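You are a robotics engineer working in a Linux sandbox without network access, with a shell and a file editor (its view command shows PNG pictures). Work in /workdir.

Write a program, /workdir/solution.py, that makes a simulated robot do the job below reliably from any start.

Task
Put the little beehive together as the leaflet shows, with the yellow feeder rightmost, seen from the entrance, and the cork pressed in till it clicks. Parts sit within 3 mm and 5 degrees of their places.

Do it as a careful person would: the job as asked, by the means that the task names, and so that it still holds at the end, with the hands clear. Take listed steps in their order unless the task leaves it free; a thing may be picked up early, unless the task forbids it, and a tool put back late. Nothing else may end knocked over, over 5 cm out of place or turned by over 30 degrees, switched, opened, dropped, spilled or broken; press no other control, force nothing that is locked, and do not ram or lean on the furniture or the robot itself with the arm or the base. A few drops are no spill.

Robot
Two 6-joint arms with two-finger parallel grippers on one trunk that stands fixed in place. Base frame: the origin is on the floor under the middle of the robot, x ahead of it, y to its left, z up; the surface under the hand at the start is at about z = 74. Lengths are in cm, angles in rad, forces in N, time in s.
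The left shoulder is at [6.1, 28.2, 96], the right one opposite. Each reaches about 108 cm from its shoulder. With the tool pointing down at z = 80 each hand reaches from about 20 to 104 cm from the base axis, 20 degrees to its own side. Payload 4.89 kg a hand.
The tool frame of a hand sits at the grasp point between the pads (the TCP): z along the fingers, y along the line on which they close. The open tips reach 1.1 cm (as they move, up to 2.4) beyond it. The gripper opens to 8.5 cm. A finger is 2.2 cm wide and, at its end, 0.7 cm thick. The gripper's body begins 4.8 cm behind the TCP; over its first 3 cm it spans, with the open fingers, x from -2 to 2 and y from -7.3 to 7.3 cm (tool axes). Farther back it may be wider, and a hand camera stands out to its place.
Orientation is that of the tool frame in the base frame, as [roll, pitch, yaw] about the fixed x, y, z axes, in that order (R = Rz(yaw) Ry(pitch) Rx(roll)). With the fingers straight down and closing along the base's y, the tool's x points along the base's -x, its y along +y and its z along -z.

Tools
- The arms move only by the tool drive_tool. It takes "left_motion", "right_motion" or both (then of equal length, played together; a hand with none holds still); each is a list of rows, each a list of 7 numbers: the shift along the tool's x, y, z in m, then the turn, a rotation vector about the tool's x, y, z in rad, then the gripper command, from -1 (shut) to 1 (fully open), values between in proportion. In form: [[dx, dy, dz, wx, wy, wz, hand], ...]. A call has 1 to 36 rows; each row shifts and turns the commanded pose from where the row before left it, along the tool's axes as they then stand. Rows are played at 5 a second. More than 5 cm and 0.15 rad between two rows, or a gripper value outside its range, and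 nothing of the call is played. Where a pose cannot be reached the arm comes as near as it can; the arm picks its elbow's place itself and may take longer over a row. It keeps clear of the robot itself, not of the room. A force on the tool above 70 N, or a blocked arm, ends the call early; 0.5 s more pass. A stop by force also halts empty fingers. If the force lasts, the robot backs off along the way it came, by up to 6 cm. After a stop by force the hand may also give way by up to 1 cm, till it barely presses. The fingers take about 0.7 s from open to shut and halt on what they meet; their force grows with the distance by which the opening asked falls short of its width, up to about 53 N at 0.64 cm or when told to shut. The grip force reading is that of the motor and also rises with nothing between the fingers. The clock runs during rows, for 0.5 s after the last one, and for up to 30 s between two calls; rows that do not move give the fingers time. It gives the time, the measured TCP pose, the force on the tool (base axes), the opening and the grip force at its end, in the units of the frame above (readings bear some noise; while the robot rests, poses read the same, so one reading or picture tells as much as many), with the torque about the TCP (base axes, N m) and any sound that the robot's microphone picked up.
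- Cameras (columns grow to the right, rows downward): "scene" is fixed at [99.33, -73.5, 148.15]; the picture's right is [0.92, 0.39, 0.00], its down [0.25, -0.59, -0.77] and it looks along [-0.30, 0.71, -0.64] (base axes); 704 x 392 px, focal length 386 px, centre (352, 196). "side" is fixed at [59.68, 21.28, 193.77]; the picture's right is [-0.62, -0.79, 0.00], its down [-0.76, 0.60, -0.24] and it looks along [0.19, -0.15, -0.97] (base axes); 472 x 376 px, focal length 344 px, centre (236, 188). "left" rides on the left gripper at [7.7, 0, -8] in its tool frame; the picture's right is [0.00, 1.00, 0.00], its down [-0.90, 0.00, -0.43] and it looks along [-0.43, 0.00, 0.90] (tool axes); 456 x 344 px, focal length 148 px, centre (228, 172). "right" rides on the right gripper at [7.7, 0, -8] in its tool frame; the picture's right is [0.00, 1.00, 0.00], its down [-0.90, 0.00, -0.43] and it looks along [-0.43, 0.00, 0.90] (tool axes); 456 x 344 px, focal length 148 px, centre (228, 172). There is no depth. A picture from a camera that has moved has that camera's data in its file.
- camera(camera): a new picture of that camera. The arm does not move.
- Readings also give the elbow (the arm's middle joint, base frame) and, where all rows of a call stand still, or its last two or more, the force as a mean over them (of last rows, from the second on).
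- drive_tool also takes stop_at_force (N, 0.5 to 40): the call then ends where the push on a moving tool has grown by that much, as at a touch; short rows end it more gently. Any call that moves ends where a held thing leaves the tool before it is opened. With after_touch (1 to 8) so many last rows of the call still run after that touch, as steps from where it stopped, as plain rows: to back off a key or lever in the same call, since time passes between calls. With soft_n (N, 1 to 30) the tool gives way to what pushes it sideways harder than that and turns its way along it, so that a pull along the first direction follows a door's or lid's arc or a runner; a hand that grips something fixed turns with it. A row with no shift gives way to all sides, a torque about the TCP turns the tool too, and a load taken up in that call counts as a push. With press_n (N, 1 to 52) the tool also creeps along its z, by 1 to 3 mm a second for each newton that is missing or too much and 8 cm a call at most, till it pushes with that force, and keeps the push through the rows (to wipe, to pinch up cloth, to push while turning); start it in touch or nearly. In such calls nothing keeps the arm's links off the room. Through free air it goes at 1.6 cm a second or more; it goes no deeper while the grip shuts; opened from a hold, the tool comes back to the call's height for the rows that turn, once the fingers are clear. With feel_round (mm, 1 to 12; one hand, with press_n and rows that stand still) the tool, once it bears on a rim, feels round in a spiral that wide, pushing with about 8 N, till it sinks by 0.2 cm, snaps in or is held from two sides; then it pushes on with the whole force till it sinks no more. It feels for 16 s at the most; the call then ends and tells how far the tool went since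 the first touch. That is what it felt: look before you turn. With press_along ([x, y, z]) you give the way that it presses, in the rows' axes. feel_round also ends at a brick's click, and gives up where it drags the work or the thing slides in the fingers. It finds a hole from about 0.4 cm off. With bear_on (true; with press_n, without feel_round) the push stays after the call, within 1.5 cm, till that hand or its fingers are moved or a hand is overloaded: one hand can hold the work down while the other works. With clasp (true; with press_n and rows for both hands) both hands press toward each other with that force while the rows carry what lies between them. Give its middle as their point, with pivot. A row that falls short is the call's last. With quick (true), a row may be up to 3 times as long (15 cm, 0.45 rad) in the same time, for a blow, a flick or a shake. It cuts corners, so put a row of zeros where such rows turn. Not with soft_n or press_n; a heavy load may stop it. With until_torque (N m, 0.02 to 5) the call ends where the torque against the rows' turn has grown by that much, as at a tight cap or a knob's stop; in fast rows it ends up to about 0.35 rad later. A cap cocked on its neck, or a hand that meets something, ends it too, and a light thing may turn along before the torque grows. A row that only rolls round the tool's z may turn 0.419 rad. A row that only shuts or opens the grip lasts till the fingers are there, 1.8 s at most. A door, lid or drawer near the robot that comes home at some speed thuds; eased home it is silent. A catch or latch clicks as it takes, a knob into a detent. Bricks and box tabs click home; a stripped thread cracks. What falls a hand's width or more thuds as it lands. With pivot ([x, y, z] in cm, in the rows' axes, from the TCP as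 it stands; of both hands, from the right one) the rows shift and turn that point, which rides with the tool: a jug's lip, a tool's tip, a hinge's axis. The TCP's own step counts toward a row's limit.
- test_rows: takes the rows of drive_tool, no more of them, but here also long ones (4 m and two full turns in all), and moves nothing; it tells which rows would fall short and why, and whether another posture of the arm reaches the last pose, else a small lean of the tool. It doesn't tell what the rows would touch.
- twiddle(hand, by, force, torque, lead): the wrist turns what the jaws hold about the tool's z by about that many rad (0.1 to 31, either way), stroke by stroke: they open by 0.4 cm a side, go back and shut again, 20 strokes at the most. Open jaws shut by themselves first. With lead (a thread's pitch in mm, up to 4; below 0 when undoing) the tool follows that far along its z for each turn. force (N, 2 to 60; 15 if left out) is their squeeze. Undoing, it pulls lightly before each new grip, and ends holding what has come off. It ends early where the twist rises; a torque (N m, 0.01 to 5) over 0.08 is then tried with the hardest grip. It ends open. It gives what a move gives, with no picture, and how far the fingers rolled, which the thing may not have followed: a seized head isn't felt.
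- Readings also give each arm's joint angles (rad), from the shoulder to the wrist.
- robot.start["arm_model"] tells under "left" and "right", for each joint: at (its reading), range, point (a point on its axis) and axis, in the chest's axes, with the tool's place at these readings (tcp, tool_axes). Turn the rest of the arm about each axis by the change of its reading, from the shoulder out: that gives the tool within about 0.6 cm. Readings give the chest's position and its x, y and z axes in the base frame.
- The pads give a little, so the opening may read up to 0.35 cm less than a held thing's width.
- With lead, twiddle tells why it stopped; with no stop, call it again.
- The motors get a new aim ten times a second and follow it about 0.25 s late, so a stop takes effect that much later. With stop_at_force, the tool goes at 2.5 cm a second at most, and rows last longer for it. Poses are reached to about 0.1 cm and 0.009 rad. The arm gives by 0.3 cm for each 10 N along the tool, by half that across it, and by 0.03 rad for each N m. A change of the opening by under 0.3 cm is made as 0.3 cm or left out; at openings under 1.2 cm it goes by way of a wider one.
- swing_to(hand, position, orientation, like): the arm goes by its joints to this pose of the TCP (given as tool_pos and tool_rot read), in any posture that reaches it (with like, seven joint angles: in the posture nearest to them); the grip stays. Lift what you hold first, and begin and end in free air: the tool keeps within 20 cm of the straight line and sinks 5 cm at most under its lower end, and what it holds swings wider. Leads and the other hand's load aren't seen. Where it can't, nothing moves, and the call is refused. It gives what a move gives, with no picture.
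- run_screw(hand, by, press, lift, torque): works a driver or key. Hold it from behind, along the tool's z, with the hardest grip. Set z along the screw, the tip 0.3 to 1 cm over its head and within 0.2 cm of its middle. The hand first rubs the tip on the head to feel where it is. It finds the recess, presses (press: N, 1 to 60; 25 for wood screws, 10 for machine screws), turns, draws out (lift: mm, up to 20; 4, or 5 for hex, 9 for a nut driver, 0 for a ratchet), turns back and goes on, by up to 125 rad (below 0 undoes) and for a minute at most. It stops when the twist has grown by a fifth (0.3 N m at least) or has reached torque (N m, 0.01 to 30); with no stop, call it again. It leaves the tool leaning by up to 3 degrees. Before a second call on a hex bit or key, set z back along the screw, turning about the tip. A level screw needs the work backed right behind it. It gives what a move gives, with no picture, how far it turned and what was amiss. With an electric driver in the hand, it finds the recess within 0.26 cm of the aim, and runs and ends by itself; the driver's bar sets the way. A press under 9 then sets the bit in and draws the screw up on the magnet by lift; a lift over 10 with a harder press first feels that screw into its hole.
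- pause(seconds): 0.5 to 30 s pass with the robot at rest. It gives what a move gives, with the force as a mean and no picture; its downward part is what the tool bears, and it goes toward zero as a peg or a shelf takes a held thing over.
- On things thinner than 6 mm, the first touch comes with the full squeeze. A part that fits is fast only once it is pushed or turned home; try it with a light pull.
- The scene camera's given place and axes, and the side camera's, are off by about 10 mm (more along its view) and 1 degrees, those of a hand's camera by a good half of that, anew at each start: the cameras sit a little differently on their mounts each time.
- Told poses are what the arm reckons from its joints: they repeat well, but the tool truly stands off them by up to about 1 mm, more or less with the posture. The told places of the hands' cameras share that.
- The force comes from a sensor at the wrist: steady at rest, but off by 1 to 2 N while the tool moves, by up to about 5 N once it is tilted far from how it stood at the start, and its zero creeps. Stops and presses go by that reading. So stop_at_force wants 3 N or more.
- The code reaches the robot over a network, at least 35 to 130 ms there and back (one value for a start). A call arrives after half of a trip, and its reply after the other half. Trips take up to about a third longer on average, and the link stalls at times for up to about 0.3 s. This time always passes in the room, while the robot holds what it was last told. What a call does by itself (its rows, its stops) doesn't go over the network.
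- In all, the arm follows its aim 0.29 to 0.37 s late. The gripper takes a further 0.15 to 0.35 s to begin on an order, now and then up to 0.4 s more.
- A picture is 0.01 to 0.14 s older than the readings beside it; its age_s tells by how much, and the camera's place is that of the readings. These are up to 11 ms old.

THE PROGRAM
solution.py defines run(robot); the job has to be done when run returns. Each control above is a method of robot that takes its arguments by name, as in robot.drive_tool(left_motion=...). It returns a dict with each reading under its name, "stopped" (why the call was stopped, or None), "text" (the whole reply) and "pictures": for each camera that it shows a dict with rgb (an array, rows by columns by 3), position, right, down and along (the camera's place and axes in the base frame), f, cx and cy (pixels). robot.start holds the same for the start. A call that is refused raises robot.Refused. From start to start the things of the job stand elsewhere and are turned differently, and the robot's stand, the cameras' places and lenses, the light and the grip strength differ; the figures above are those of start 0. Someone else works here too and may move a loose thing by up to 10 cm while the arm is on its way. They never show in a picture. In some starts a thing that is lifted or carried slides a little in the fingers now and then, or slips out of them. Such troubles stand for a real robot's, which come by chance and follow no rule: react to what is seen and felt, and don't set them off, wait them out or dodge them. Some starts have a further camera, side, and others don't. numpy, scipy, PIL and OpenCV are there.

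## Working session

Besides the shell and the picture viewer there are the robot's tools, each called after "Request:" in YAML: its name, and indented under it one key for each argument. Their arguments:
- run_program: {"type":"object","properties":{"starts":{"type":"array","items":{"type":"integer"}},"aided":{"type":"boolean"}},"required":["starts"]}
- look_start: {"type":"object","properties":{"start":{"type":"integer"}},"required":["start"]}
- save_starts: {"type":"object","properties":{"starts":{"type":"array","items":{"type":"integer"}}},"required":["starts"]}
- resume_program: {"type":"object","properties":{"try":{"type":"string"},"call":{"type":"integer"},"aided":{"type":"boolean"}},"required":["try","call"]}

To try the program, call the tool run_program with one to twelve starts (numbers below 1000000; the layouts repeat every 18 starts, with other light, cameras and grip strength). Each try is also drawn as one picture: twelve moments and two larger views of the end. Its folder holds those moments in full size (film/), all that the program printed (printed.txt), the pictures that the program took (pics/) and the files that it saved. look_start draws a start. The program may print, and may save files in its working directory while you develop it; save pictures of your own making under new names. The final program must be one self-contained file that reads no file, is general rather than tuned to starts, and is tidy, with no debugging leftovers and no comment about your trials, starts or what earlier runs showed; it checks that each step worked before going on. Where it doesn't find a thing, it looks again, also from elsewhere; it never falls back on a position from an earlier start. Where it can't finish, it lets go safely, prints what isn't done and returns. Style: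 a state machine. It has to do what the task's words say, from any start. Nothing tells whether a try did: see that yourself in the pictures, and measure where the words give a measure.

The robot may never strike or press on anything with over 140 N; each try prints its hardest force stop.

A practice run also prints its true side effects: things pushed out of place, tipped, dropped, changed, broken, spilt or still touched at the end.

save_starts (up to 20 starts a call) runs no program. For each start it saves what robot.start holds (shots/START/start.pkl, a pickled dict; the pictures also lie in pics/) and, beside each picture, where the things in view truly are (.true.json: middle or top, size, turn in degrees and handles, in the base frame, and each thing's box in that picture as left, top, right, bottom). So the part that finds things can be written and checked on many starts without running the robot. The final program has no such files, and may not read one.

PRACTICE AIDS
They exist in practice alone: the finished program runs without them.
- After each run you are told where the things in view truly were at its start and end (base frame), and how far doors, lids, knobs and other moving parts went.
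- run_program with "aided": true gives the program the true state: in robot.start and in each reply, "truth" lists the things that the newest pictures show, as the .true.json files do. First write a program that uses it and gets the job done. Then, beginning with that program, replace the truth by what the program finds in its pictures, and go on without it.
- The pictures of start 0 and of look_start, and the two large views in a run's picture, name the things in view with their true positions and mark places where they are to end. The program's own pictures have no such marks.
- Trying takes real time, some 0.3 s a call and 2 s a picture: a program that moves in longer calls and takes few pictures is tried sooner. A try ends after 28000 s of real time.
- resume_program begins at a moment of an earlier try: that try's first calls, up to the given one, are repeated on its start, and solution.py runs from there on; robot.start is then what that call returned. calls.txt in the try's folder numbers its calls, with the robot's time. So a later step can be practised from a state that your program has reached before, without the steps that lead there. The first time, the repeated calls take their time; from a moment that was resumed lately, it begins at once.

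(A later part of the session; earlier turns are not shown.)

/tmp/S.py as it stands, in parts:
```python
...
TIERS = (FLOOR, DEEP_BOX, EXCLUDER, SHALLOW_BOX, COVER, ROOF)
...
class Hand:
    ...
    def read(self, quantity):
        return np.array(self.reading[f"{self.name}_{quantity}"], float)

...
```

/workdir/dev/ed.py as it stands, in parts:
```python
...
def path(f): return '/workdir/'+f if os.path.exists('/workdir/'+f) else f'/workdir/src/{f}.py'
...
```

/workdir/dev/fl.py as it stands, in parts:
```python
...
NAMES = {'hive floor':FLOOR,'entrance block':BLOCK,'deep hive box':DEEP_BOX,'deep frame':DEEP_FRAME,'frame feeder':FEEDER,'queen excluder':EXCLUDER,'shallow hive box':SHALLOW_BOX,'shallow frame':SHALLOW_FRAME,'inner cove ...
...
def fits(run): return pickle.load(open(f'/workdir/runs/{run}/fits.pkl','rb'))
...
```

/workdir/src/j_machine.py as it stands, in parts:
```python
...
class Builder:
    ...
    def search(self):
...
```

Request:
run_program:
  starts: [129,130,131,132,133,134,135,136,137,138,139,140]

```text
start 129: the program ran to its end; ended at 734 s after 413 calls; force stops 0; side effects: none; picture: runs/032_start129/film.png
truly, at the start (base frame, cm): hive floor middle [83.5, 0.0, 75.9], turned -90.0 degrees; entrance block middle [66.0, 7.7, 75.0], turned -170.0 degrees; deep hive box middle [99.3, 41.4, 79.8], turned 26.0 degrees; deep frame middle [70.3, 38.5, 80.5], turned -9.0 degrees; deep frame middle [78.7, 37.1, 80.5], turned -9.0 degrees; deep frame middle [83.0, 36.5, 80.5], turned -9.0 degrees; frame feeder middle [74.5, 37.8, 80.5], turned -9.0 degrees; queen excluder middle [74.9, 19.6, 75.5], turned 7.0 degrees; shallow hive box middle [94.9, -39.8, 78.2], turned 117.0 degrees; shallow frame middle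 [69.3, -45.7, 77.3], turned -100.0 degrees; shallow frame middle [62.4, -26.7, 77.3], turned 177.0 degrees; shallow frame middle [98.1, -15.9, 77.3], turned -157.0 degrees; shallow frame middle [79.8, -36.5, 78.9], turned 0.0 degrees; inner cover middle [105.5, 11.6, 75.5], turned -162.0 degrees; hive roof middle [74.5, -19.5, 76.7], turned 0.0 degrees; cork bung middle [90.7, -16.2, 75.1], turned 48.0 degrees
truly, at the end (base frame, cm): hive floor middle [76.5, 0.1, 75.9], turned -90.0 degrees; entrance block middle [71.7, 0.1, 76.2], turned -90.0 degrees; deep hive box middle [77.9, 0.2, 83.0], turned -90.0 degrees; deep frame middle [77.9, 2.0, 83.1], turned -90.0 degrees; deep frame middle [78.0, -1.5, 83.1], turned -90.0 degrees; deep frame middle [77.9, 5.4, 83.1], turned -90.0 degrees; frame feeder middle [77.9, -5.0, 83.1], turned -90.0 degrees; queen excluder middle [78.0, 0.3, 89.8], turned 90.0 degrees; shallow hive box middle [78.0, 0.3, 94.9], turned -90.0 degrees; shallow frame middle [78.0, -1.4, 95.0], turned -90.0 degrees; shallow frame middle [78.1, 5.6, 95.0], turned -91.0 degrees; shallow frame middle [78.0, -4.9, 95.0], turned -91.0 degrees; shallow frame middle [78.0, 2.2, 95.0], turned 89.0 degrees; inner cover middle [78.1, 0.4, 100.1], turned -91.0 degrees; hive roof middle [78.0, 0.3, 103.7], turned -91.0 degrees; cork bung middle [78.1, 0.4, 99.9], turned 70.0 degrees
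The hive is built.

start 130: the program ran to its end; ended at 761 s after 430 calls; force stops 0; side effects: none; picture: runs/032_start130/film.png
truly, at the start (base frame, cm): hive floor middle [97.9, -2.5, 75.9], turned -24.0 degrees; entrance block middle [72.2, 6.9, 75.0], turned -155.0 degrees; deep hive box middle [102.8, 42.7, 79.8], turned 118.0 degrees; deep frame middle [65.8, 37.5, 80.5], turned 7.0 degrees; deep frame middle [74.3, 38.5, 80.5], turned 7.0 degrees; deep frame middle [78.6, 39.0, 80.5], turned 7.0 degrees; frame feeder middle [70.1, 38.0, 80.5], turned 7.0 degrees; queen excluder middle [71.0, 18.5, 75.5], turned 0.0 degrees; shallow hive box middle [98.1, -40.2, 78.2], turned 151.0 degrees; shallow frame middle [66.5, -36.3, 78.9], turned -3.0 degrees; shallow frame middle [70.8, -36.6, 78.9], turned -3.0 degrees; shallow frame middle [93.0, -20.7, 77.3], turned -32.0 degrees; shallow frame middle [79.4, -37.1, 78.9], turned -3.0 degrees; inner cover middle [93.8, 20.4, 75.5], turned 1.0 degrees; hive roof middle [72.6, -18.6, 76.7], turned -1.0 degrees; cork bung middle [79.2, -4.9, 75.1], turned 135.0 degrees
truly, at the end (base frame, cm): hive floor middle [79.5, 0.0, 75.9], turned 90.0 degrees; entrance block middle [84.4, 0.0, 76.2], turned -90.0 degrees; deep hive box middle [78.0, 0.1, 83.0], turned 90.0 degrees; deep frame middle [77.9, 1.9, 83.1], turned -90.0 degrees; deep frame middle [78.0, -5.1, 83.1], turned -90.0 degrees; deep frame middle [78.1, -1.6, 83.1], turned -90.0 degrees; frame feeder middle [78.0, 5.4, 83.1], turned -90.0 degrees; queen excluder middle [77.9, 0.1, 89.8], turned -90.0 degrees; shallow hive box middle [78.0, 0.1, 94.9], turned -90.0 degrees; shallow frame middle [78.1, 5.3, 95.0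], turned -90.0 degrees; shallow frame middle [78.0, 1.9, 95.0], turned 90.0 degrees; shallow frame middle [78.0, -5.1, 95.0], turned -90.0 degrees; shallow frame middle [78.0, -1.6, 95.0], turned 90.0 degrees; inner cover middle [78.1, 0.1, 100.1], turned -90.0 degrees; hive roof middle [78.1, 0.1, 103.7], turned -90.0 degrees; cork bung middle [78.1, 0.1, 99.9], turned 136.0 degrees
The hive is built.

start 131: the program ran to its end; ended at 890 s after 581 calls; force stops 0; side effects: none; picture: runs/032_start131/film.png
truly, at the start (base frame, cm): hive floor middle [86.7, -9.6, 75.9], turned -95.0 degrees; entrance block middle [104.1, -3.5, 75.0], turned -30.0 degrees; deep hive box middle [101.5, 34.5, 79.8], turned -160.0 degrees; deep frame middle [68.0, 24.5, 80.5], turned 9.0 degrees; deep frame middle [76.5, 25.9, 80.5], turned 9.0 degrees; deep frame middle [80.8, 26.6, 80.5], turned 9.0 degrees; frame feeder middle [72.3, 25.2, 80.5], turned 9.0 degrees; queen excluder middle [73.3, 9.0, 75.5], turned 0.0 degrees; shallow hive box middle [93.3, -57.1, 78.2], turned 168.0 degrees; shallow frame middle [63.7, -46.2, 78.4], turned -155.0 degrees; shallow frame middle [72.2, -55.8, 77.3], turned 97.0 degrees; shallow frame middle [76.7, -45.2, 78.1], turned -90.0 degrees; shallow frame middle [92.6, -30.9, 77.3], turned 56.0 degrees; inner cover middle [98.4, 10.1, 75.5], turned -6.0 degrees; hive roof middle [75.9, -29.1, 76.7], turned 1.0 degrees; cork bung middle [69.4, -11.5, 75.1], turned -72.0 degrees
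truly, at the end (base frame, cm): hive floor middle [71.8, -8.3, 75.9], turned -179.0 degrees; entrance block middle [71.7, -3.4, 76.2], turned 2.0 degrees; deep hive box middle [71.8, -9.9, 83.0], turned -179.0 degrees; deep frame middle [77.1, -9.7, 83.1], turned 1.0 degrees; deep frame middle [73.6, -9.8, 83.1], turned 1.0 degrees; deep frame middle [70.2, -9.9, 83.1], turned 1.0 degrees; frame feeder middle [66.7, -10.0, 83.1], turned 1.0 degrees; queen excluder middle [71.8, -9.8, 89.8], turned 1.0 degrees; shallow hive box middle [71.9, -9.9, 94.9], turned -179.0 degrees; shallow frame middle [77.1, -9.8, 95.0], turned -179.0 degrees; shallow frame middle [66.6, -9.9, 95.0], turned -179.0 degrees; shallow frame middle [73.6, -9.7, 95.0], turned 1.0 degrees; shallow frame middle [70.2, -10.0, 95.0], turned 1.0 degrees; inner cover middle [71.9, -9.8, 100.1], turned 1.0 degrees; hive roof middle [71.9, -9.7, 103.7], turned 1.0 degrees; cork bung middle [71.9, -9.8, 99.9], turned -70.0 degrees
The hive is built.

start 132: the program ran to its end; ended at 748 s after 414 calls; force stops 0; side effects: none; picture: runs/032_start132/film.png
truly, at the start (base frame, cm): hive floor middle [83.1, 0.1, 75.9], turned 13.0 degrees; entrance block middle [67.1, 6.3, 75.0], turned -163.0 degrees; deep hive box middle [101.4, 40.8, 79.8], turned -175.0 degrees; deep frame middle [71.4, 42.3, 80.5], turned -29.0 degrees; deep frame middle [79.0, 38.1, 80.5], turned -29.0 degrees; deep frame middle [82.7, 36.1, 80.5], turned -29.0 degrees; frame feeder middle [75.2, 40.2, 80.5], turned -29.0 degrees; queen excluder middle [72.2, 19.8, 75.5], turned 1.0 degrees; shallow hive box middle [98.1, -42.9, 78.2], turned -12.0 degrees; shallow frame middle [68.8, -39.1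, 78.9], turned -10.0 degrees; shallow frame middle [63.2, -40.7, 77.3], turned -179.0 degrees; shallow frame middle [97.3, -21.5, 77.3], turned 140.0 degrees; shallow frame middle [81.5, -41.3, 78.9], turned -10.0 degrees; inner cover middle [100.1, 20.3, 75.5], turned -10.0 degrees; hive roof middle [73.6, -22.9, 76.7], turned -1.0 degrees; cork bung middle [67.8, 0.7, 75.1], turned -124.0 degrees
truly, at the end (base frame, cm): hive floor middle [79.4, -0.5, 75.9], turned 75.0 degrees; entrance block middle [84.1, -1.7, 76.2], turned -105.0 degrees; deep hive box middle [77.8, -0.1, 83.0], turned 75.0 degrees; deep frame middle [76.4, -5.3, 83.1], turned -105.0 degrees; deep frame middle [77.3, -1.9, 83.1], turned -105.0 degrees; deep frame middle [78.3, 1.5, 83.1], turned -105.0 degrees; frame feeder middle [79.1, 4.9, 83.1], turned -105.0 degrees; queen excluder middle [77.9, -0.1, 89.8], turned 75.0 degrees; shallow hive box middle [78.0, -0.1, 94.9], turned 75.0 degrees; shallow frame middle [76.6, -5.2, 95.0], turned -105.0 degrees; shallow frame middle [79.2, 4.9, 95.0], turned 75.0 degrees; shallow frame middle [78.3, 1.5, 95.0], turned 75.0 degrees; inner cover middle [77.9, -0.2, 100.1], turned -105.0 degrees; hive roof middle [77.9, 0.0, 103.7], turned -105.0 degrees; cork bung middle [77.9, -0.2, 99.9], turned -116.0 degrees; tall frame holder middle [77.1, 39.2, 79.6], turned -29.0 degrees
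The hive is built.

start 133: the program ran to its end; ended at 689 s after 370 calls; force stops 0; side effects: none; picture: runs/032_start133/film.png
truly, at the start (base frame, cm): hive floor middle [82.5, 6.4, 75.9], turned -90.0 degrees; entrance block middle [64.9, 8.5, 75.0], turned -65.0 degrees; deep hive box middle [94.8, 43.0, 79.8], turned 7.0 degrees; deep frame middle [66.5, 44.3, 80.5], turned 5.0 degrees; deep frame middle [75.1, 45.1, 80.5], turned 5.0 degrees; deep frame middle [79.4, 45.5, 80.5], turned 5.0 degrees; frame feeder middle [70.8, 44.7, 80.5], turned 5.0 degrees; queen excluder middle [74.0, 26.1, 75.5], turned -1.0 degrees; shallow hive box middle [95.3, -12.5, 78.2], turned -174.0 degrees; shallow frame middle [85.2, -29.0, 77.3], turned -29.0 degrees; shallow frame middle [93.7, -39.9, 77.3], turned 102.0 degrees; shallow frame middle [73.3, -28.1, 78.1], turned -82.0 degrees; shallow frame middle [94.7, -28.8, 77.3], turned 42.0 degrees; inner cover middle [105.6, 19.0, 75.5], turned 64.0 degrees; hive roof middle [74.5, -14.5, 76.7], turned 0.0 degrees; cork bung middle [68.0, -3.3, 75.1], turned -167.0 degrees
truly, at the end (base frame, cm): hive floor middle [82.5, 6.5, 75.9], turned -90.0 degrees; entrance block middle [77.6, 6.5, 76.2], turned -90.0 degrees; deep hive box middle [83.9, 6.5, 83.0], turned -91.0 degrees; deep frame middle [84.0, 11.7, 83.1], turned -91.0 degrees; frame feeder middle [83.9, 1.2, 83.1], turned -91.0 degrees; queen excluder middle [84.0, 6.5, 89.8], turned -91.0 degrees; shallow hive box middle [84.0, 6.5, 94.9], turned -91.0 degrees; shallow frame middle [84.0, 4.8, 95.0], turned -91.0 degrees; shallow frame middle [83.9, 1.3, 95.0], turned -91.0 degrees; shallow frame middle [84.1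, 11.8, 95.0], turned 89.0 degrees; inner cover middle [84.1, 6.5, 100.1], turned 89.0 degrees; hive roof middle [84.1, 6.6, 103.7], turned -91.0 degrees; cork bung middle [84.1, 6.5, 99.9], turned -146.0 degrees; tall frame holder middle [73.0, 44.9, 79.6], turned 5.0 degrees; low frame holder middle [73.3, -31.5, 78.0], turned 0.0 degrees
The hive is built.

start 134: the program ran to its end; ended at 663 s after 381 calls; force stops 0; side effects: none; picture: runs/032_start134/film.png
truly, at the start (base frame, cm): hive floor middle [81.4, -5.6, 75.9], turned -89.0 degrees; entrance block middle [67.2, -1.9, 75.0], turned -54.0 degrees; deep hive box middle [95.6, 37.4, 79.8], turned 145.0 degrees; deep frame middle [65.7, 29.2, 80.5], turned 3.0 degrees; deep frame middle [74.2, 29.7, 80.5], turned 3.0 degrees; deep frame middle [78.5, 30.0, 80.5], turned 3.0 degrees; frame feeder middle [70.0, 29.5, 80.5], turned 3.0 degrees; queen excluder middle [77.0, 13.0, 75.5], turned 6.0 degrees; shallow hive box middle [97.1, -45.7, 78.2], turned 111.0 degrees; shallow frame middle [70.4, -41.2, 78.9], turned -1.0 degrees; shallow frame middle [74.7, -41.3, 78.9], turned -1.0 degrees; shallow frame middle [79.0, -41.3, 78.9], turned -1.0 degrees; shallow frame middle [83.3, -41.4, 78.9], turned -1.0 degrees; inner cover middle [107.3, 9.7, 75.5], turned -56.0 degrees; hive roof middle [73.6, -24.1, 76.7], turned 2.0 degrees; cork bung middle [67.7, -11.7, 75.1], turned -30.0 degrees
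truly, at the end (base frame, cm): hive floor middle [81.4, -5.6, 75.9], turned -89.0 degrees; entrance block middle [76.5, -5.7, 76.2], turned -89.0 degrees; deep hive box middle [82.9, -5.6, 83.0], turned 91.0 degrees; deep frame middle [82.8, -7.3, 83.1], turned -88.0 degrees; deep frame middle [82.9, -0.4, 83.1], turned -89.0 degrees; deep frame middle [82.8, -3.8, 83.1], turned 91.0 degrees; frame feeder middle [82.9, -10.8, 83.1], turned -89.0 degrees; queen excluder middle [82.8, -5.6, 89.8], turned 91.0 degrees; shallow hive box middle [82.7, -5.5, 94.9], turned 91.0 degrees; shallow frame middle [82.9, -10.7, 95.0], turned 91.0 degrees; shallow frame middle [82.7, -7.3, 95.0], turned 91.0 degrees; shallow frame middle [82.6, -3.7, 95.0], turned 91.0 degrees; shallow frame middle [82.5, -0.3, 95.0], turned 92.0 degrees; inner cover middle [82.8, -5.5, 100.1], turned -89.0 degrees; hive roof middle [82.8, -5.5, 103.7], turned -88.0 degrees; cork bung middle [82.8, -5.5, 99.9], turned -28.0 degrees
The hive is built.

start 135: the program ran to its end; ended at 733 s after 422 calls; force stops 0; side effects: none; picture: runs/032_start135/film.png
truly, at the start (base frame, cm): hive floor middle [81.1, -0.1, 75.9], turned -93.0 degrees; entrance block middle [68.6, 4.2, 75.0], turned 89.0 degrees; deep hive box middle [101.8, 38.7, 79.8], turned -9.0 degrees; deep frame middle [67.6, 43.2, 80.5], turned -19.0 degrees; deep frame middle [75.7, 40.4, 80.5], turned -19.0 degrees; deep frame middle [79.8, 39.0, 80.5], turned -19.0 degrees; frame feeder middle [71.6, 41.8, 80.5], turned -19.0 degrees; queen excluder middle [75.3, 19.3, 75.5], turned 3.0 degrees; shallow hive box middle [92.9, -30.4, 78.2], turned -93.0 degrees; shallow frame middle [66.5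, -41.1, 78.9], turned -3.0 degrees; shallow frame middle [70.8, -41.3, 78.9], turned -3.0 degrees; shallow frame middle [75.1, -41.6, 78.9], turned -3.0 degrees; shallow frame middle [99.2, -13.9, 77.3], turned -86.0 degrees; inner cover middle [104.2, 15.8, 75.5], turned -12.0 degrees; hive roof middle [72.4, -18.7, 76.7], turned 2.0 degrees; cork bung middle [68.1, -4.1, 75.1], turned 52.0 degrees
truly, at the end (base frame, cm): hive floor middle [81.2, -0.1, 75.9], turned -93.0 degrees; entrance block middle [76.2, 0.3, 76.2], turned 87.0 degrees; deep hive box middle [82.7, -0.1, 83.0], turned -93.0 degrees; deep frame middle [82.9, 5.2, 83.1], turned -93.0 degrees; deep frame middle [82.8, 1.7, 83.1], turned -93.0 degrees; deep frame middle [82.5, -1.7, 83.1], turned -93.0 degrees; frame feeder middle [82.4, -5.3, 83.1], turned -93.0 degrees; queen excluder middle [82.6, 0.0, 89.8], turned -93.0 degrees; shallow hive box middle [82.6, 0.1, 94.9], turned -94.0 degrees; shallow frame middle [82.5, -1.6, 95.0], turned 86.0 degrees; shallow frame middle [83.0, 5.4, 95.0], turned 87.0 degrees; shallow frame middle [82.8, 1.9, 95.0], turned 86.0 degrees; shallow frame middle [82.3, -5.1, 95.0], turned -94.0 degrees; inner cover middle [82.7, 0.0, 100.1], turned 87.0 degrees; hive roof middle [82.6, 0.0, 103.7], turned -93.0 degrees; cork bung middle [82.7, 0.0, 99.9], turned 49.0 degrees
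The hive is built.

start 136: the program ran to its end; ended at 800 s after 436 calls; force stops 0; side effects: none; picture: runs/032_start136/film.png
truly, at the start (base frame, cm): hive floor middle [79.0, 0.3, 75.9], turned -92.0 degrees; entrance block middle [65.4, 1.9, 75.0], turned 78.0 degrees; deep hive box middle [96.2, 40.9, 79.8], turned 113.0 degrees; deep frame middle [65.6, 37.4, 80.5], turned 2.0 degrees; deep frame middle [74.1, 37.7, 80.5], turned 2.0 degrees; deep frame middle [78.4, 37.9, 80.5], turned 2.0 degrees; frame feeder middle [69.8, 37.5, 80.5], turned 2.0 degrees; queen excluder middle [73.5, 20.7, 75.5], turned 11.0 degrees; shallow hive box middle [98.7, -20.3, 78.2], turned -105.0 degrees; shallow frame middle [65.2, -35.5, 78.9], turned 2.0 degrees; shallow frame middle [74.2, -46.3, 77.3], turned -82.0 degrees; shallow frame middle [88.9, -41.0, 77.3], turned -139.0 degrees; shallow frame middle [78.1, -35.1, 78.9], turned 2.0 degrees; inner cover middle [98.6, 19.5, 75.5], turned -9.0 degrees; hive roof middle [74.5, -19.5, 76.7], turned 0.0 degrees; cork bung middle [102.0, -4.4, 75.1], turned 71.0 degrees
truly, at the end (base frame, cm): hive floor middle [79.0, 0.3, 75.9], turned -92.0 degrees; entrance block middle [74.1, 0.6, 76.2], turned 88.0 degrees; deep hive box middle [80.5, 0.2, 83.0], turned 88.0 degrees; deep frame middle [80.6, 5.4, 83.1], turned -92.0 degrees; deep frame middle [80.4, -1.5, 83.1], turned -92.0 degrees; deep frame middle [80.6, 1.9, 83.1], turned -92.0 degrees; frame feeder middle [80.4, -5.0, 83.1], turned -92.0 degrees; queen excluder middle [80.4, 0.3, 89.8], turned -92.0 degrees; shallow hive box middle [80.5, 0.4, 94.9], turned -92.0 degrees; shallow frame middle [80.5, -1.3, 95.0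], turned 88.0 degrees; shallow frame middle [80.5, 2.2, 95.0], turned -92.0 degrees; shallow frame middle [80.7, 5.7, 95.0], turned -92.0 degrees; shallow frame middle [80.4, -4.8, 95.0], turned 88.0 degrees; inner cover middle [80.4, 0.5, 100.1], turned -92.0 degrees; hive roof middle [80.3, 0.4, 103.7], turned -92.0 degrees; cork bung middle [80.4, 0.5, 99.9], turned 126.0 degrees
The hive is built.

start 137: the program ran to its end; ended at 702 s after 402 calls; force stops 0; side effects: none; picture: runs/032_start137/film.png
truly, at the start (base frame, cm): hive floor middle [83.5, 10.0, 75.9], turned -90.0 degrees; entrance block middle [69.7, 16.6, 75.0], turned 122.0 degrees; deep hive box middle [95.3, 52.5, 79.8], turned 10.0 degrees; deep frame middle [67.0, 48.3, 80.5], turned -6.0 degrees; deep frame middle [75.5, 47.4, 80.5], turned -6.0 degrees; deep frame middle [79.8, 47.0, 80.5], turned -6.0 degrees; frame feeder middle [71.3, 47.9, 80.5], turned -6.0 degrees; queen excluder middle [72.9, 30.9, 75.5], turned -2.0 degrees; shallow hive box middle [96.1, -30.3, 78.2], turned 125.0 degrees; shallow frame middle [67.4, -25.2, 78.9], turned 3.0 degrees; shallow frame middle [62.4, -23.4, 77.3], turned 3.0 degrees; shallow frame middle [74.7, -36.4, 77.3], turned -108.0 degrees; shallow frame middle [96.7, 2.8, 77.3], turned 9.0 degrees; inner cover middle [98.6, 30.6, 75.5], turned -161.0 degrees; hive roof middle [77.2, -8.6, 76.7], turned 2.0 degrees; cork bung middle [66.8, 4.2, 75.1], turned 27.0 degrees
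truly, at the end (base frame, cm): hive floor middle [83.5, 10.0, 75.9], turned -90.0 degrees; entrance block middle [78.6, 10.1, 76.2], turned 90.0 degrees; deep hive box middle [84.9, 10.0, 83.0], turned -90.0 degrees; deep frame middle [85.0, 11.8, 83.1], turned -90.0 degrees; deep frame middle [84.9, 8.3, 83.1], turned -90.0 degrees; deep frame middle [85.0, 15.2, 83.1], turned -90.0 degrees; frame feeder middle [85.0, 4.7, 83.1], turned -91.0 degrees; queen excluder middle [84.8, 10.1, 89.8], turned -90.0 degrees; shallow hive box middle [84.7, 10.2, 94.9], turned 90.0 degrees; shallow frame middle [84.7, 12.0, 95.0], turned 90.0 degrees; shallow frame middle [84.7, 15.4, 95.0], turned 90.0 degrees; shallow frame middle [84.8, 8.5, 95.0], turned -90.0 degrees; shallow frame middle [84.7, 4.9, 95.0], turned -91.0 degrees; inner cover middle [84.7, 10.2, 100.1], turned -90.0 degrees; hive roof middle [84.7, 10.1, 103.7], turned -90.0 degrees; cork bung middle [84.7, 10.2, 99.9], turned 27.0 degrees
The hive is built.

start 138: the program ran to its end; ended at 1813 s after 674 calls; force stops 0; side effects: none; picture: runs/032_start138/film.png
truly, at the start (base frame, cm): hive floor middle [83.5, 10.0, 75.9], turned -90.0 degrees; entrance block middle [66.6, 3.0, 75.0], turned -8.0 degrees; deep hive box middle [100.3, 56.1, 79.8], turned -31.0 degrees; deep frame middle [66.8, 48.6, 80.5], turned 19.0 degrees; deep frame middle [74.9, 51.4, 80.5], turned 19.0 degrees; deep frame middle [79.0, 52.7, 80.5], turned 19.0 degrees; frame feeder middle [70.8, 50.0, 80.5], turned 19.0 degrees; queen excluder middle [73.3, 29.4, 75.5], turned -1.0 degrees; shallow hive box middle [98.5, -33.8, 78.2], turned -177.0 degrees; shallow frame middle [91.0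, -10.8, 77.3], turned -92.0 degrees; shallow frame middle [75.5, -31.4, 78.9], turned 16.0 degrees; shallow frame middle [61.8, -25.1, 77.3], turned 177.0 degrees; shallow frame middle [83.7, -29.0, 78.9], turned 16.0 degrees; inner cover middle [93.6, 31.4, 75.5], turned 85.0 degrees; hive roof middle [73.3, -9.3, 76.7], turned 0.0 degrees; cork bung middle [96.3, 8.0, 75.1], turned -69.0 degrees
truly, at the end (base frame, cm): hive floor middle [83.5, 10.0, 75.9], turned -90.0 degrees; entrance block middle [78.6, 10.1, 76.2], turned 90.0 degrees; deep hive box middle [85.0, 10.0, 83.0], turned -90.0 degrees; deep frame middle [85.0, 11.8, 83.1], turned 90.0 degrees; deep frame middle [85.0, 8.3, 83.1], turned -90.0 degrees; deep frame middle [84.9, 15.3, 83.1], turned -90.0 degrees; frame feeder middle [85.0, 4.8, 83.1], turned 90.0 degrees; queen excluder middle [84.9, 10.1, 89.8], turned -90.0 degrees; shallow hive box middle [85.0, 10.2, 94.9], turned -90.0 degrees; shallow frame middle [85.0, 8.5, 95.0], turned -90.0 degrees; shallow frame middle [85.0, 11.9, 95.0], turned 90.0 degrees; shallow frame middle [85.1, 15.5, 95.0], turned -90.0 degrees; shallow frame middle [85.0, 5.0, 95.0], turned 90.0 degrees; inner cover middle [85.0, 10.3, 100.1], turned 90.0 degrees; hive roof middle [85.0, 10.2, 103.7], turned 90.0 degrees; cork bung middle [85.0, 10.3, 99.9], turned -26.0 degrees
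The hive is built.

start 139: the program ran to its end; ended at 1460 s after 588 calls; force stops 0; side effects: none; picture: runs/032_start139/film.png
truly, at the start (base frame, cm): hive floor middle [83.0, 5.8, 75.9], turned -94.0 degrees; entrance block middle [67.3, 2.4, 75.0], turned 64.0 degrees; deep hive box middle [101.7, 36.1, 79.8], turned -89.0 degrees; deep frame middle [65.7, 43.9, 80.5], turned -10.0 degrees; deep frame middle [74.2, 42.4, 80.5], turned -10.0 degrees; deep frame middle [78.4, 41.6, 80.5], turned -10.0 degrees; frame feeder middle [69.9, 43.1, 80.5], turned -10.0 degrees; queen excluder middle [72.8, 24.7, 75.5], turned 0.0 degrees; shallow hive box middle [97.0, -18.0, 78.2], turned -120.0 degrees; shallow frame middle [93.1, -40.1, 77.3], turned 81.0 degrees; shallow frame middle [68.9, -32.3, 78.9], turned 0.0 degrees; shallow frame middle [73.2, -32.3, 78.9], turned 0.0 degrees; shallow frame middle [85.1, -33.8, 77.3], turned -106.0 degrees; inner cover middle [105.3, 16.5, 75.5], turned -10.0 degrees; hive roof middle [74.2, -15.4, 76.7], turned -7.0 degrees; cork bung middle [66.9, 10.3, 75.1], turned 73.0 degrees
truly, at the end (base frame, cm): hive floor middle [81.5, 4.0, 75.9], turned 90.0 degrees; entrance block middle [86.4, 4.0, 76.2], turned 90.0 degrees; deep hive box middle [80.0, 4.1, 83.0], turned -90.0 degrees; deep frame middle [80.0, -1.1, 83.1], turned -90.0 degrees; deep frame middle [80.0, 2.3, 83.1], turned -90.0 degrees; deep frame middle [80.0, 5.9, 83.1], turned -90.0 degrees; frame feeder middle [79.9, 9.4, 83.1], turned -90.0 degrees; queen excluder middle [80.0, 4.2, 89.8], turned -90.0 degrees; shallow hive box middle [79.9, 4.2, 94.9], turned -90.0 degrees; shallow frame middle [79.9,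 -1.0, 95.0], turned 91.0 degrees; shallow frame middle [79.8, 5.9, 95.0], turned -90.0 degrees; shallow frame middle [80.0, 2.6, 95.0], turned -90.0 degrees; shallow frame middle [79.9, 9.5, 95.0], turned 90.0 degrees; inner cover middle [80.0, 4.1, 100.1], turned -90.0 degrees; hive roof middle [80.0, 4.1, 103.7], turned -90.0 degrees; cork bung middle [80.0, 4.1, 99.9], turned 73.0 degrees
The hive is built.

start 140: the program ran to its end; ended at 743 s after 416 calls; force stops 0; side effects: none; picture: runs/032_start140/film.png
truly, at the start (base frame, cm): hive floor middle [83.5, 0.0, 75.9], turned -90.0 degrees; entrance block middle [64.4, -5.2, 75.0], turned 108.0 degrees; deep hive box middle [98.6, 23.9, 79.8], turned -10.0 degrees; deep frame middle [71.0, 35.0, 80.5], turned 7.0 degrees; deep frame middle [79.6, 36.1, 80.5], turned 7.0 degrees; deep frame middle [83.8, 36.6, 80.5], turned 7.0 degrees; frame feeder middle [75.3, 35.5, 80.5], turned 7.0 degrees; queen excluder middle [76.2, 18.7, 75.5], turned 2.0 degrees; shallow hive box middle [100.0, -20.7, 78.2], turned 86.0 degrees; shallow frame middle [68.4, -35.5, 78.9], turned -14.0 degrees; shallow frame middle [62.3, -34.3, 77.3], turned -174.0 degrees; shallow frame middle [84.4, -46.2, 77.3], turned 6.0 degrees; shallow frame middle [95.9, -43.1, 77.3], turned 108.0 degrees; inner cover middle [100.5, 1.2, 75.5], turned -90.0 degrees; hive roof middle [73.6, -18.5, 76.7], turned 1.0 degrees; cork bung middle [69.1, 5.7, 75.1], turned 31.0 degrees
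truly, at the end (base frame, cm): hive floor middle [76.5, 0.0, 75.9], turned -90.0 degrees; entrance block middle [71.6, 0.0, 76.2], turned 90.0 degrees; deep hive box middle [78.0, 0.0, 83.0], turned -90.0 degrees; deep frame middle [77.9, -1.7, 83.1], turned 90.0 degrees; deep frame middle [78.0, 1.8, 83.1], turned -90.0 degrees; deep frame middle [78.1, 5.2, 83.1], turned -90.0 degrees; frame feeder middle [77.9, -5.3, 83.1], turned 90.0 degrees; queen excluder middle [77.9, 0.1, 89.8], turned 90.0 degrees; shallow hive box middle [78.0, 0.2, 94.9], turned 90.0 degrees; shallow frame middle [78.0, -1.5, 95.0], turned -90.0 degrees; shallow frame middle [78.0, 2.0, 95.0], turned -90.0 degrees; shallow frame middle [78.0, -5.0, 95.0], turned -90.0 degrees; shallow frame middle [78.0, 5.5, 95.0], turned 90.0 degrees; inner cover middle [78.0, 0.2, 100.1], turned -90.0 degrees; hive roof middle [77.9, 0.1, 103.7], turned -90.0 degrees; cork bung middle [78.0, 0.2, 99.9], turned 31.0 degrees
The hive is built.
```

```bash
cd /workdir
cat > /tmp/r032.txt <<'E'
129: hive floor middle [76.5, 0.1, 75.9], turned -90.0 degrees; entrance block middle [71.7, 0.1, 76.2], turned -90.0 degrees; deep hive box middle [77.9, 0.2, 83.0], turned -90.0 degrees; deep frame middle [77.9, 2.0, 83.1], turned -90.0 degrees; deep frame middle [78.0, -1.5, 83.1], turned -90.0 degrees; deep frame middle [77.9, 5.4, 83.1], turned -90.0 degrees; frame feeder middle [77.9, -5.0, 83.1], turned -90.0 degrees; queen excluder middle [78.0, 0.3, 89.8], turned 90.0 degrees; shallow hive box middle [78.0, 0.3, 94.9], turned -90.0 degrees; shallow frame middle [78.0, -1.4, 95.0], turned -90.0 degrees; shallow frame middle [78.1, 5.6, 95.0], turned -91.0 degrees; shallow frame middle [78.0, -4.9, 95.0], turned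 -91.0 degrees; shallow frame middle [78.0, 2.2, 95.0], turned 89.0 degrees; inner cover middle [78.1, 0.4, 100.1], turned -91.0 degrees; hive roof middle [78.0, 0.3, 103.7], turned -91.0 degrees; cork bung middle [78.1, 0.4, 99.9], turned 70.0 degrees
134: hive floor middle [81.4, -5.6, 75.9], turned -89.0 degrees; entrance block middle [76.5, -5.7, 76.2], turned -89.0 degrees; deep hive box middle [82.9, -5.6, 83.0], turned 91.0 degrees; deep frame middle [82.8, -7.3, 83.1], turned -88.0 degrees; deep frame middle [82.9, -0.4, 83.1], turned -89.0 degrees; deep frame middle [82.8, -3.8, 83.1], turned 91.0 degrees; frame feeder middle [82.9, -10.8, 83.1], turned -89.0 degrees; queen excluder middle [82.8, -5.6, 89.8], turned 91.0 degrees; shallow hive box middle [82.7, -5.5, 94.9], turned 91.0 degrees; shallow frame middle [82.9, -10.7, 95.0], turned 91.0 degrees; shallow frame middle [82.7, -7.3, 95.0], turned 91.0 degrees; shallow frame middle [82.6, -3.7, 95.0], turned 91.0 degrees; shallow frame middle [82.5, -0.3, 95.0], turned 92.0 degrees; inner cover middle [82.8, -5.5, 100.1], turned -89.0 degrees; hive roof middle [82.8, -5.5, 103.7], turned -88.0 degrees; cork bung middle [82.8, -5.5, 99.9], turned -28.0 degrees
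137: hive floor middle [83.5, 10.0, 75.9], turned -90.0 degrees; entrance block middle [78.6, 10.1, 76.2], turned 90.0 degrees; deep hive box middle [84.9, 10.0, 83.0], turned -90.0 degrees; deep frame middle [85.0, 11.8, 83.1], turned -90.0 degrees; deep frame middle [84.9, 8.3, 83.1], turned -90.0 degrees; deep frame middle [85.0, 15.2, 83.1], turned -90.0 degrees; frame feeder middle [85.0, 4.7, 83.1], turned -91.0 degrees; queen excluder middle [84.8, 10.1, 89.8], turned -90.0 degrees; shallow hive box middle [84.7, 10.2, 94.9], turned 90.0 degrees; shallow frame middle [84.7, 12.0, 95.0], turned 90.0 degrees; shallow frame middle [84.7, 15.4, 95.0], turned 90.0 degrees; shallow frame middle [84.8, 8.5, 95.0], turned -90.0 degrees; shallow frame middle [84.7, 4.9, 95.0], turned -91.0 degrees; inner cover middle [84.7, 10.2, 100.1], turned -90.0 degrees; hive roof middle [84.7, 10.1, 103.7], turned -90.0 degrees; cork bung middle [84.7, 10.2, 99.9], turned 27.0 degrees
138: hive floor middle [83.5, 10.0, 75.9], turned -90.0 degrees; entrance block middle [78.6, 10.1, 76.2], turned 90.0 degrees; deep hive box middle [85.0, 10.0, 83.0], turned -90.0 degrees; deep frame middle [85.0, 11.8, 83.1], turned 90.0 degrees; deep frame middle [85.0, 8.3, 83.1], turned -90.0 degrees; deep frame middle [84.9, 15.3, 83.1], turned -90.0 degrees; frame feeder middle [85.0, 4.8, 83.1], turned 90.0 degrees; queen excluder middle [84.9, 10.1, 89.8], turned -90.0 degrees; shallow hive box middle [85.0, 10.2, 94.9], turned -90.0 degrees; shallow frame middle [85.0, 8.5, 95.0], turned -90.0 degrees; shallow frame middle [85.0, 11.9, 95.0], turned 90.0 degrees; shallow frame middle [85.1, 15.5, 95.0], turned -90.0 degrees; shallow frame middle [85.0, 5.0, 95.0], turned 90.0 degrees; inner cover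 middle [85.0, 10.3, 100.1], turned 90.0 degrees; hive roof middle [85.0, 10.2, 103.7], turned 90.0 degrees; cork bung middle [85.0, 10.3, 99.9], turned -26.0 degrees
E
python3 dev/ver.py < /tmp/r032.txt; cat > dev/h6.py <<'E'
"""per tier: nudge, hive error, hold error, resulting true offsets (aided runs)"""
from fl import *
import re
R=[]
for run in sorted(os.listdir('/workdir/runs')):
    if run[:3]<'027' or not os.path.exists(f'/workdir/runs/{run}/fits.pkl') or 'The hive is built' not in open(f'/workdir/runs/{run}/printed.txt').read(): continue
    F=[f for f in fits(run) if f['truth']]
    if not F: continue
    end={}
    for f in F:
        if f['n']>=F[-1]['n']-8:
            for t in f['truth']:
                if 'frame' not in t['name']: end[t['name']]=t
    if 'hive floor' not in end: continue
    fl=end['hive floor']; a=np.radians(fl['yaw']); o=np.array(fl['centre'][:2])+1.5*np.array([-np.sin(a),np.cos(a)])
    pos={k.name:np.array(end[n]['centre'][:2])-o for n,k in NAMES.items() if k in TIERS[1:] and n in end}
    seats={}; cur=None; st=''
    for l in open(f'/workdir/runs/{run}/trace.txt'):
        m=re.match(r'([A-Z_]+) #',l)
        if m: st=m[1]
        m=re.match(r'== (.*) at .*\] (left|right) lean (\d+).* -> hive',l)
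        if l.startswith('== '): cur=None
        if m and m[1] in pos: cur=seats[m[1]]=dict(hand=m[2][0],lean=int(m[3]),n=0)
        if cur is None: continue
        e=re.search(r'err \[(.*?)\]',l)
        if l.startswith('      hive') and st=='CARRY' and e: cur['hive']=np.array(e[1].split(),float)[:2]; cur['yaw']=float(l.split('[')[1].split(']')[0].split()[5])
        if l.startswith('      hold') and st in('CARRY','SEAT') and e and not cur['n']: cur.setdefault('holds',[]).append(np.array(e[1].split(),float)[:2])
        m=re.match(r' +lower (?:-0.5 )?\[(.*?)\]',l)
        if m: cur['n']+=1; cur['nudge']=np.array(m[1].split(),float)
    if len(pos)==5: R.append((run,a,pos,seats))
pickle.dump(R,open('/tmp/h6.pkl','wb')); print(len(R))
names=[k.name for k in TIERS[1:]]
D=np.array([[np.linalg.norm(pos[n]) for n in names] for _,_,pos,_ in R]); print('off floor rms',np.sqrt((D**2).mean(0)),'max',D.max(0),'share>0.3',(D.max(1)>0.3).mean(),'>0.25',(D.max(1)>0.25).mean())
S=np.array([np.diff([[0,0]]+[pos[n] for n in names],axis=0) for _,_,pos,_ in R]); print('step mean',S.mean(0).T,'std',S.std(0).T)
for key in ('hive','holds'):
    for h in 'lr':
        for n in names:
            E=np.array([np.mean(s[n][key],axis=0) if key=='holds' else s[n][key] for _,_,_,s in R if n in s and s[n]['hand']==h and key in s[n]])
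            if len(E)>3: print(key,h,n,len(E),E.mean(0),E.std(0))
E
cd dev && python3 h6.py
```

```text
129 16 parts; off support 0.15, off floor 0.35, height 0.05, turn 1 feeder x 5.1 cork [np.float64(99.9)]
134 16 parts; off support 0.14, off floor 0.31, height 0.05, turn 1 feeder x 5.2 cork [np.float64(99.9)]
137 16 parts; off support 0.14, off floor 0.39, height 0.05, turn 1 feeder x 5.3 cork [np.float64(99.9)]
138 16 parts; off support 0.14, off floor 0.30, height 0.05, turn 0 feeder x 5.2 cork [np.float64(99.9)]
36
off floor rms [0.1  0.15 0.19 0.19 0.2 ] max [0.17 0.31 0.4  0.41 0.41] share>0.3 0.16666666666666666 >0.25 0.3333333333333333
step mean [[ 0.02 -0.03  0.01  0.    0.03]
 [-0.02 -0.   -0.01 -0.   -0.01]] std [[0.07 0.08 0.07 0.08 0.08]
 [0.07 0.08 0.07 0.07 0.07]]
hive l deep box 35 [-0.02 -0.02] [0.06 0.06]
hive l queen excluder 31 [ 0.02 -0.01] [0.07 0.07]
hive l inner cover 36 [-0.01 -0.03] [0.06 0.07]
hive l roof 5 [-0.03 -0.06] [0.05 0.06]
hive r queen excluder 5 [-0.01  0.03] [0.03 0.05]
hive r shallow box 36 [-0.02 -0.01] [0.08 0.07]
hive r roof 31 [-0.02  0.03] [0.07 0.07]
holds l deep box 35 [-0.01 -0.01] [0.06 0.04]
holds l queen excluder 31 [ 0.   -0.02] [0.04 0.05]
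holds l inner cover 36 [-0.02  0.01] [0.05 0.05]
holds l roof 5 [-0.04 -0.  ] [0.03 0.03]
holds r queen excluder 5 [-0.01  0.  ] [0.02 0.02]
holds r shallow box 36 [-0.01  0.  ] [0.07 0.05]
holds r roof 31 [-0.05 -0.  ] [0.06 0.05]
```

```bash
cd /workdir && cmp solution.py /tmp/final_v1.py && echo same; ls runs | tail -15; for s in 131 138 139; do echo == $s; cat runs/032_start$s/printed.txt | head -20; wc -l runs/032_start$s/calls.txt; done; for d in runs/032_*; do echo $d $(grep -ciE "thud|left the tool|slip" $d/calls.txt); done; head -20 runs/032_start138/calls.txt
```

```text
same
031_start126
031_start127
031_start128
032_start129
032_start130
032_start131
032_start132
032_start133
032_start134
032_start135
032_start136
032_start137
032_start138
032_start139
032_start140
== 131
The hive is built.
581 runs/032_start131/calls.txt
== 138
The hive is built.
674 runs/032_start138/calls.txt
== 139
The hive is built.
588 runs/032_start139/calls.txt
runs/032_start129 0
runs/032_start130 0
runs/032_start131 0
runs/032_start132 0
runs/032_start133 0
runs/032_start134 0
runs/032_start135 0
runs/032_start136 0
runs/032_start137 0
runs/032_start138 0
runs/032_start139 0
runs/032_start140 0
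1 0.1 s camera
2 2.9 s drive_tool
3 4.1 s drive_tool
4 6.4 s drive_tool
5 6.5 s camera
6 8.3 s drive_tool
7 8.3 s camera
8 11.5 s drive_tool
9 11.6 s camera
10 13.3 s drive_tool
11 13.4 s camera
12 14.6 s camera
13 16.8 s drive_tool
14 18.0 s drive_tool
15 20.9 s drive_tool
16 21.0 s camera
17 22.8 s drive_tool
18 22.8 s camera
19 26.0 s drive_tool
20 26.1 s camera
```

```bash
cd /workdir; ls src; wc -l src/*
```

```text
a_head.py
b_solids.py
c_gripper.py
d_view.py
e_parts.py
f_search.py
g_arm.py
h_plan.py
i_hand.py
j_machine.py
    93 src/a_head.py
   120 src/b_solids.py
    46 src/c_gripper.py
   241 src/d_view.py
   227 src/e_parts.py
   439 src/f_search.py
   145 src/g_arm.py
   331 src/h_plan.py
   194 src/i_hand.py
   513 src/j_machine.py
  2349 total
```

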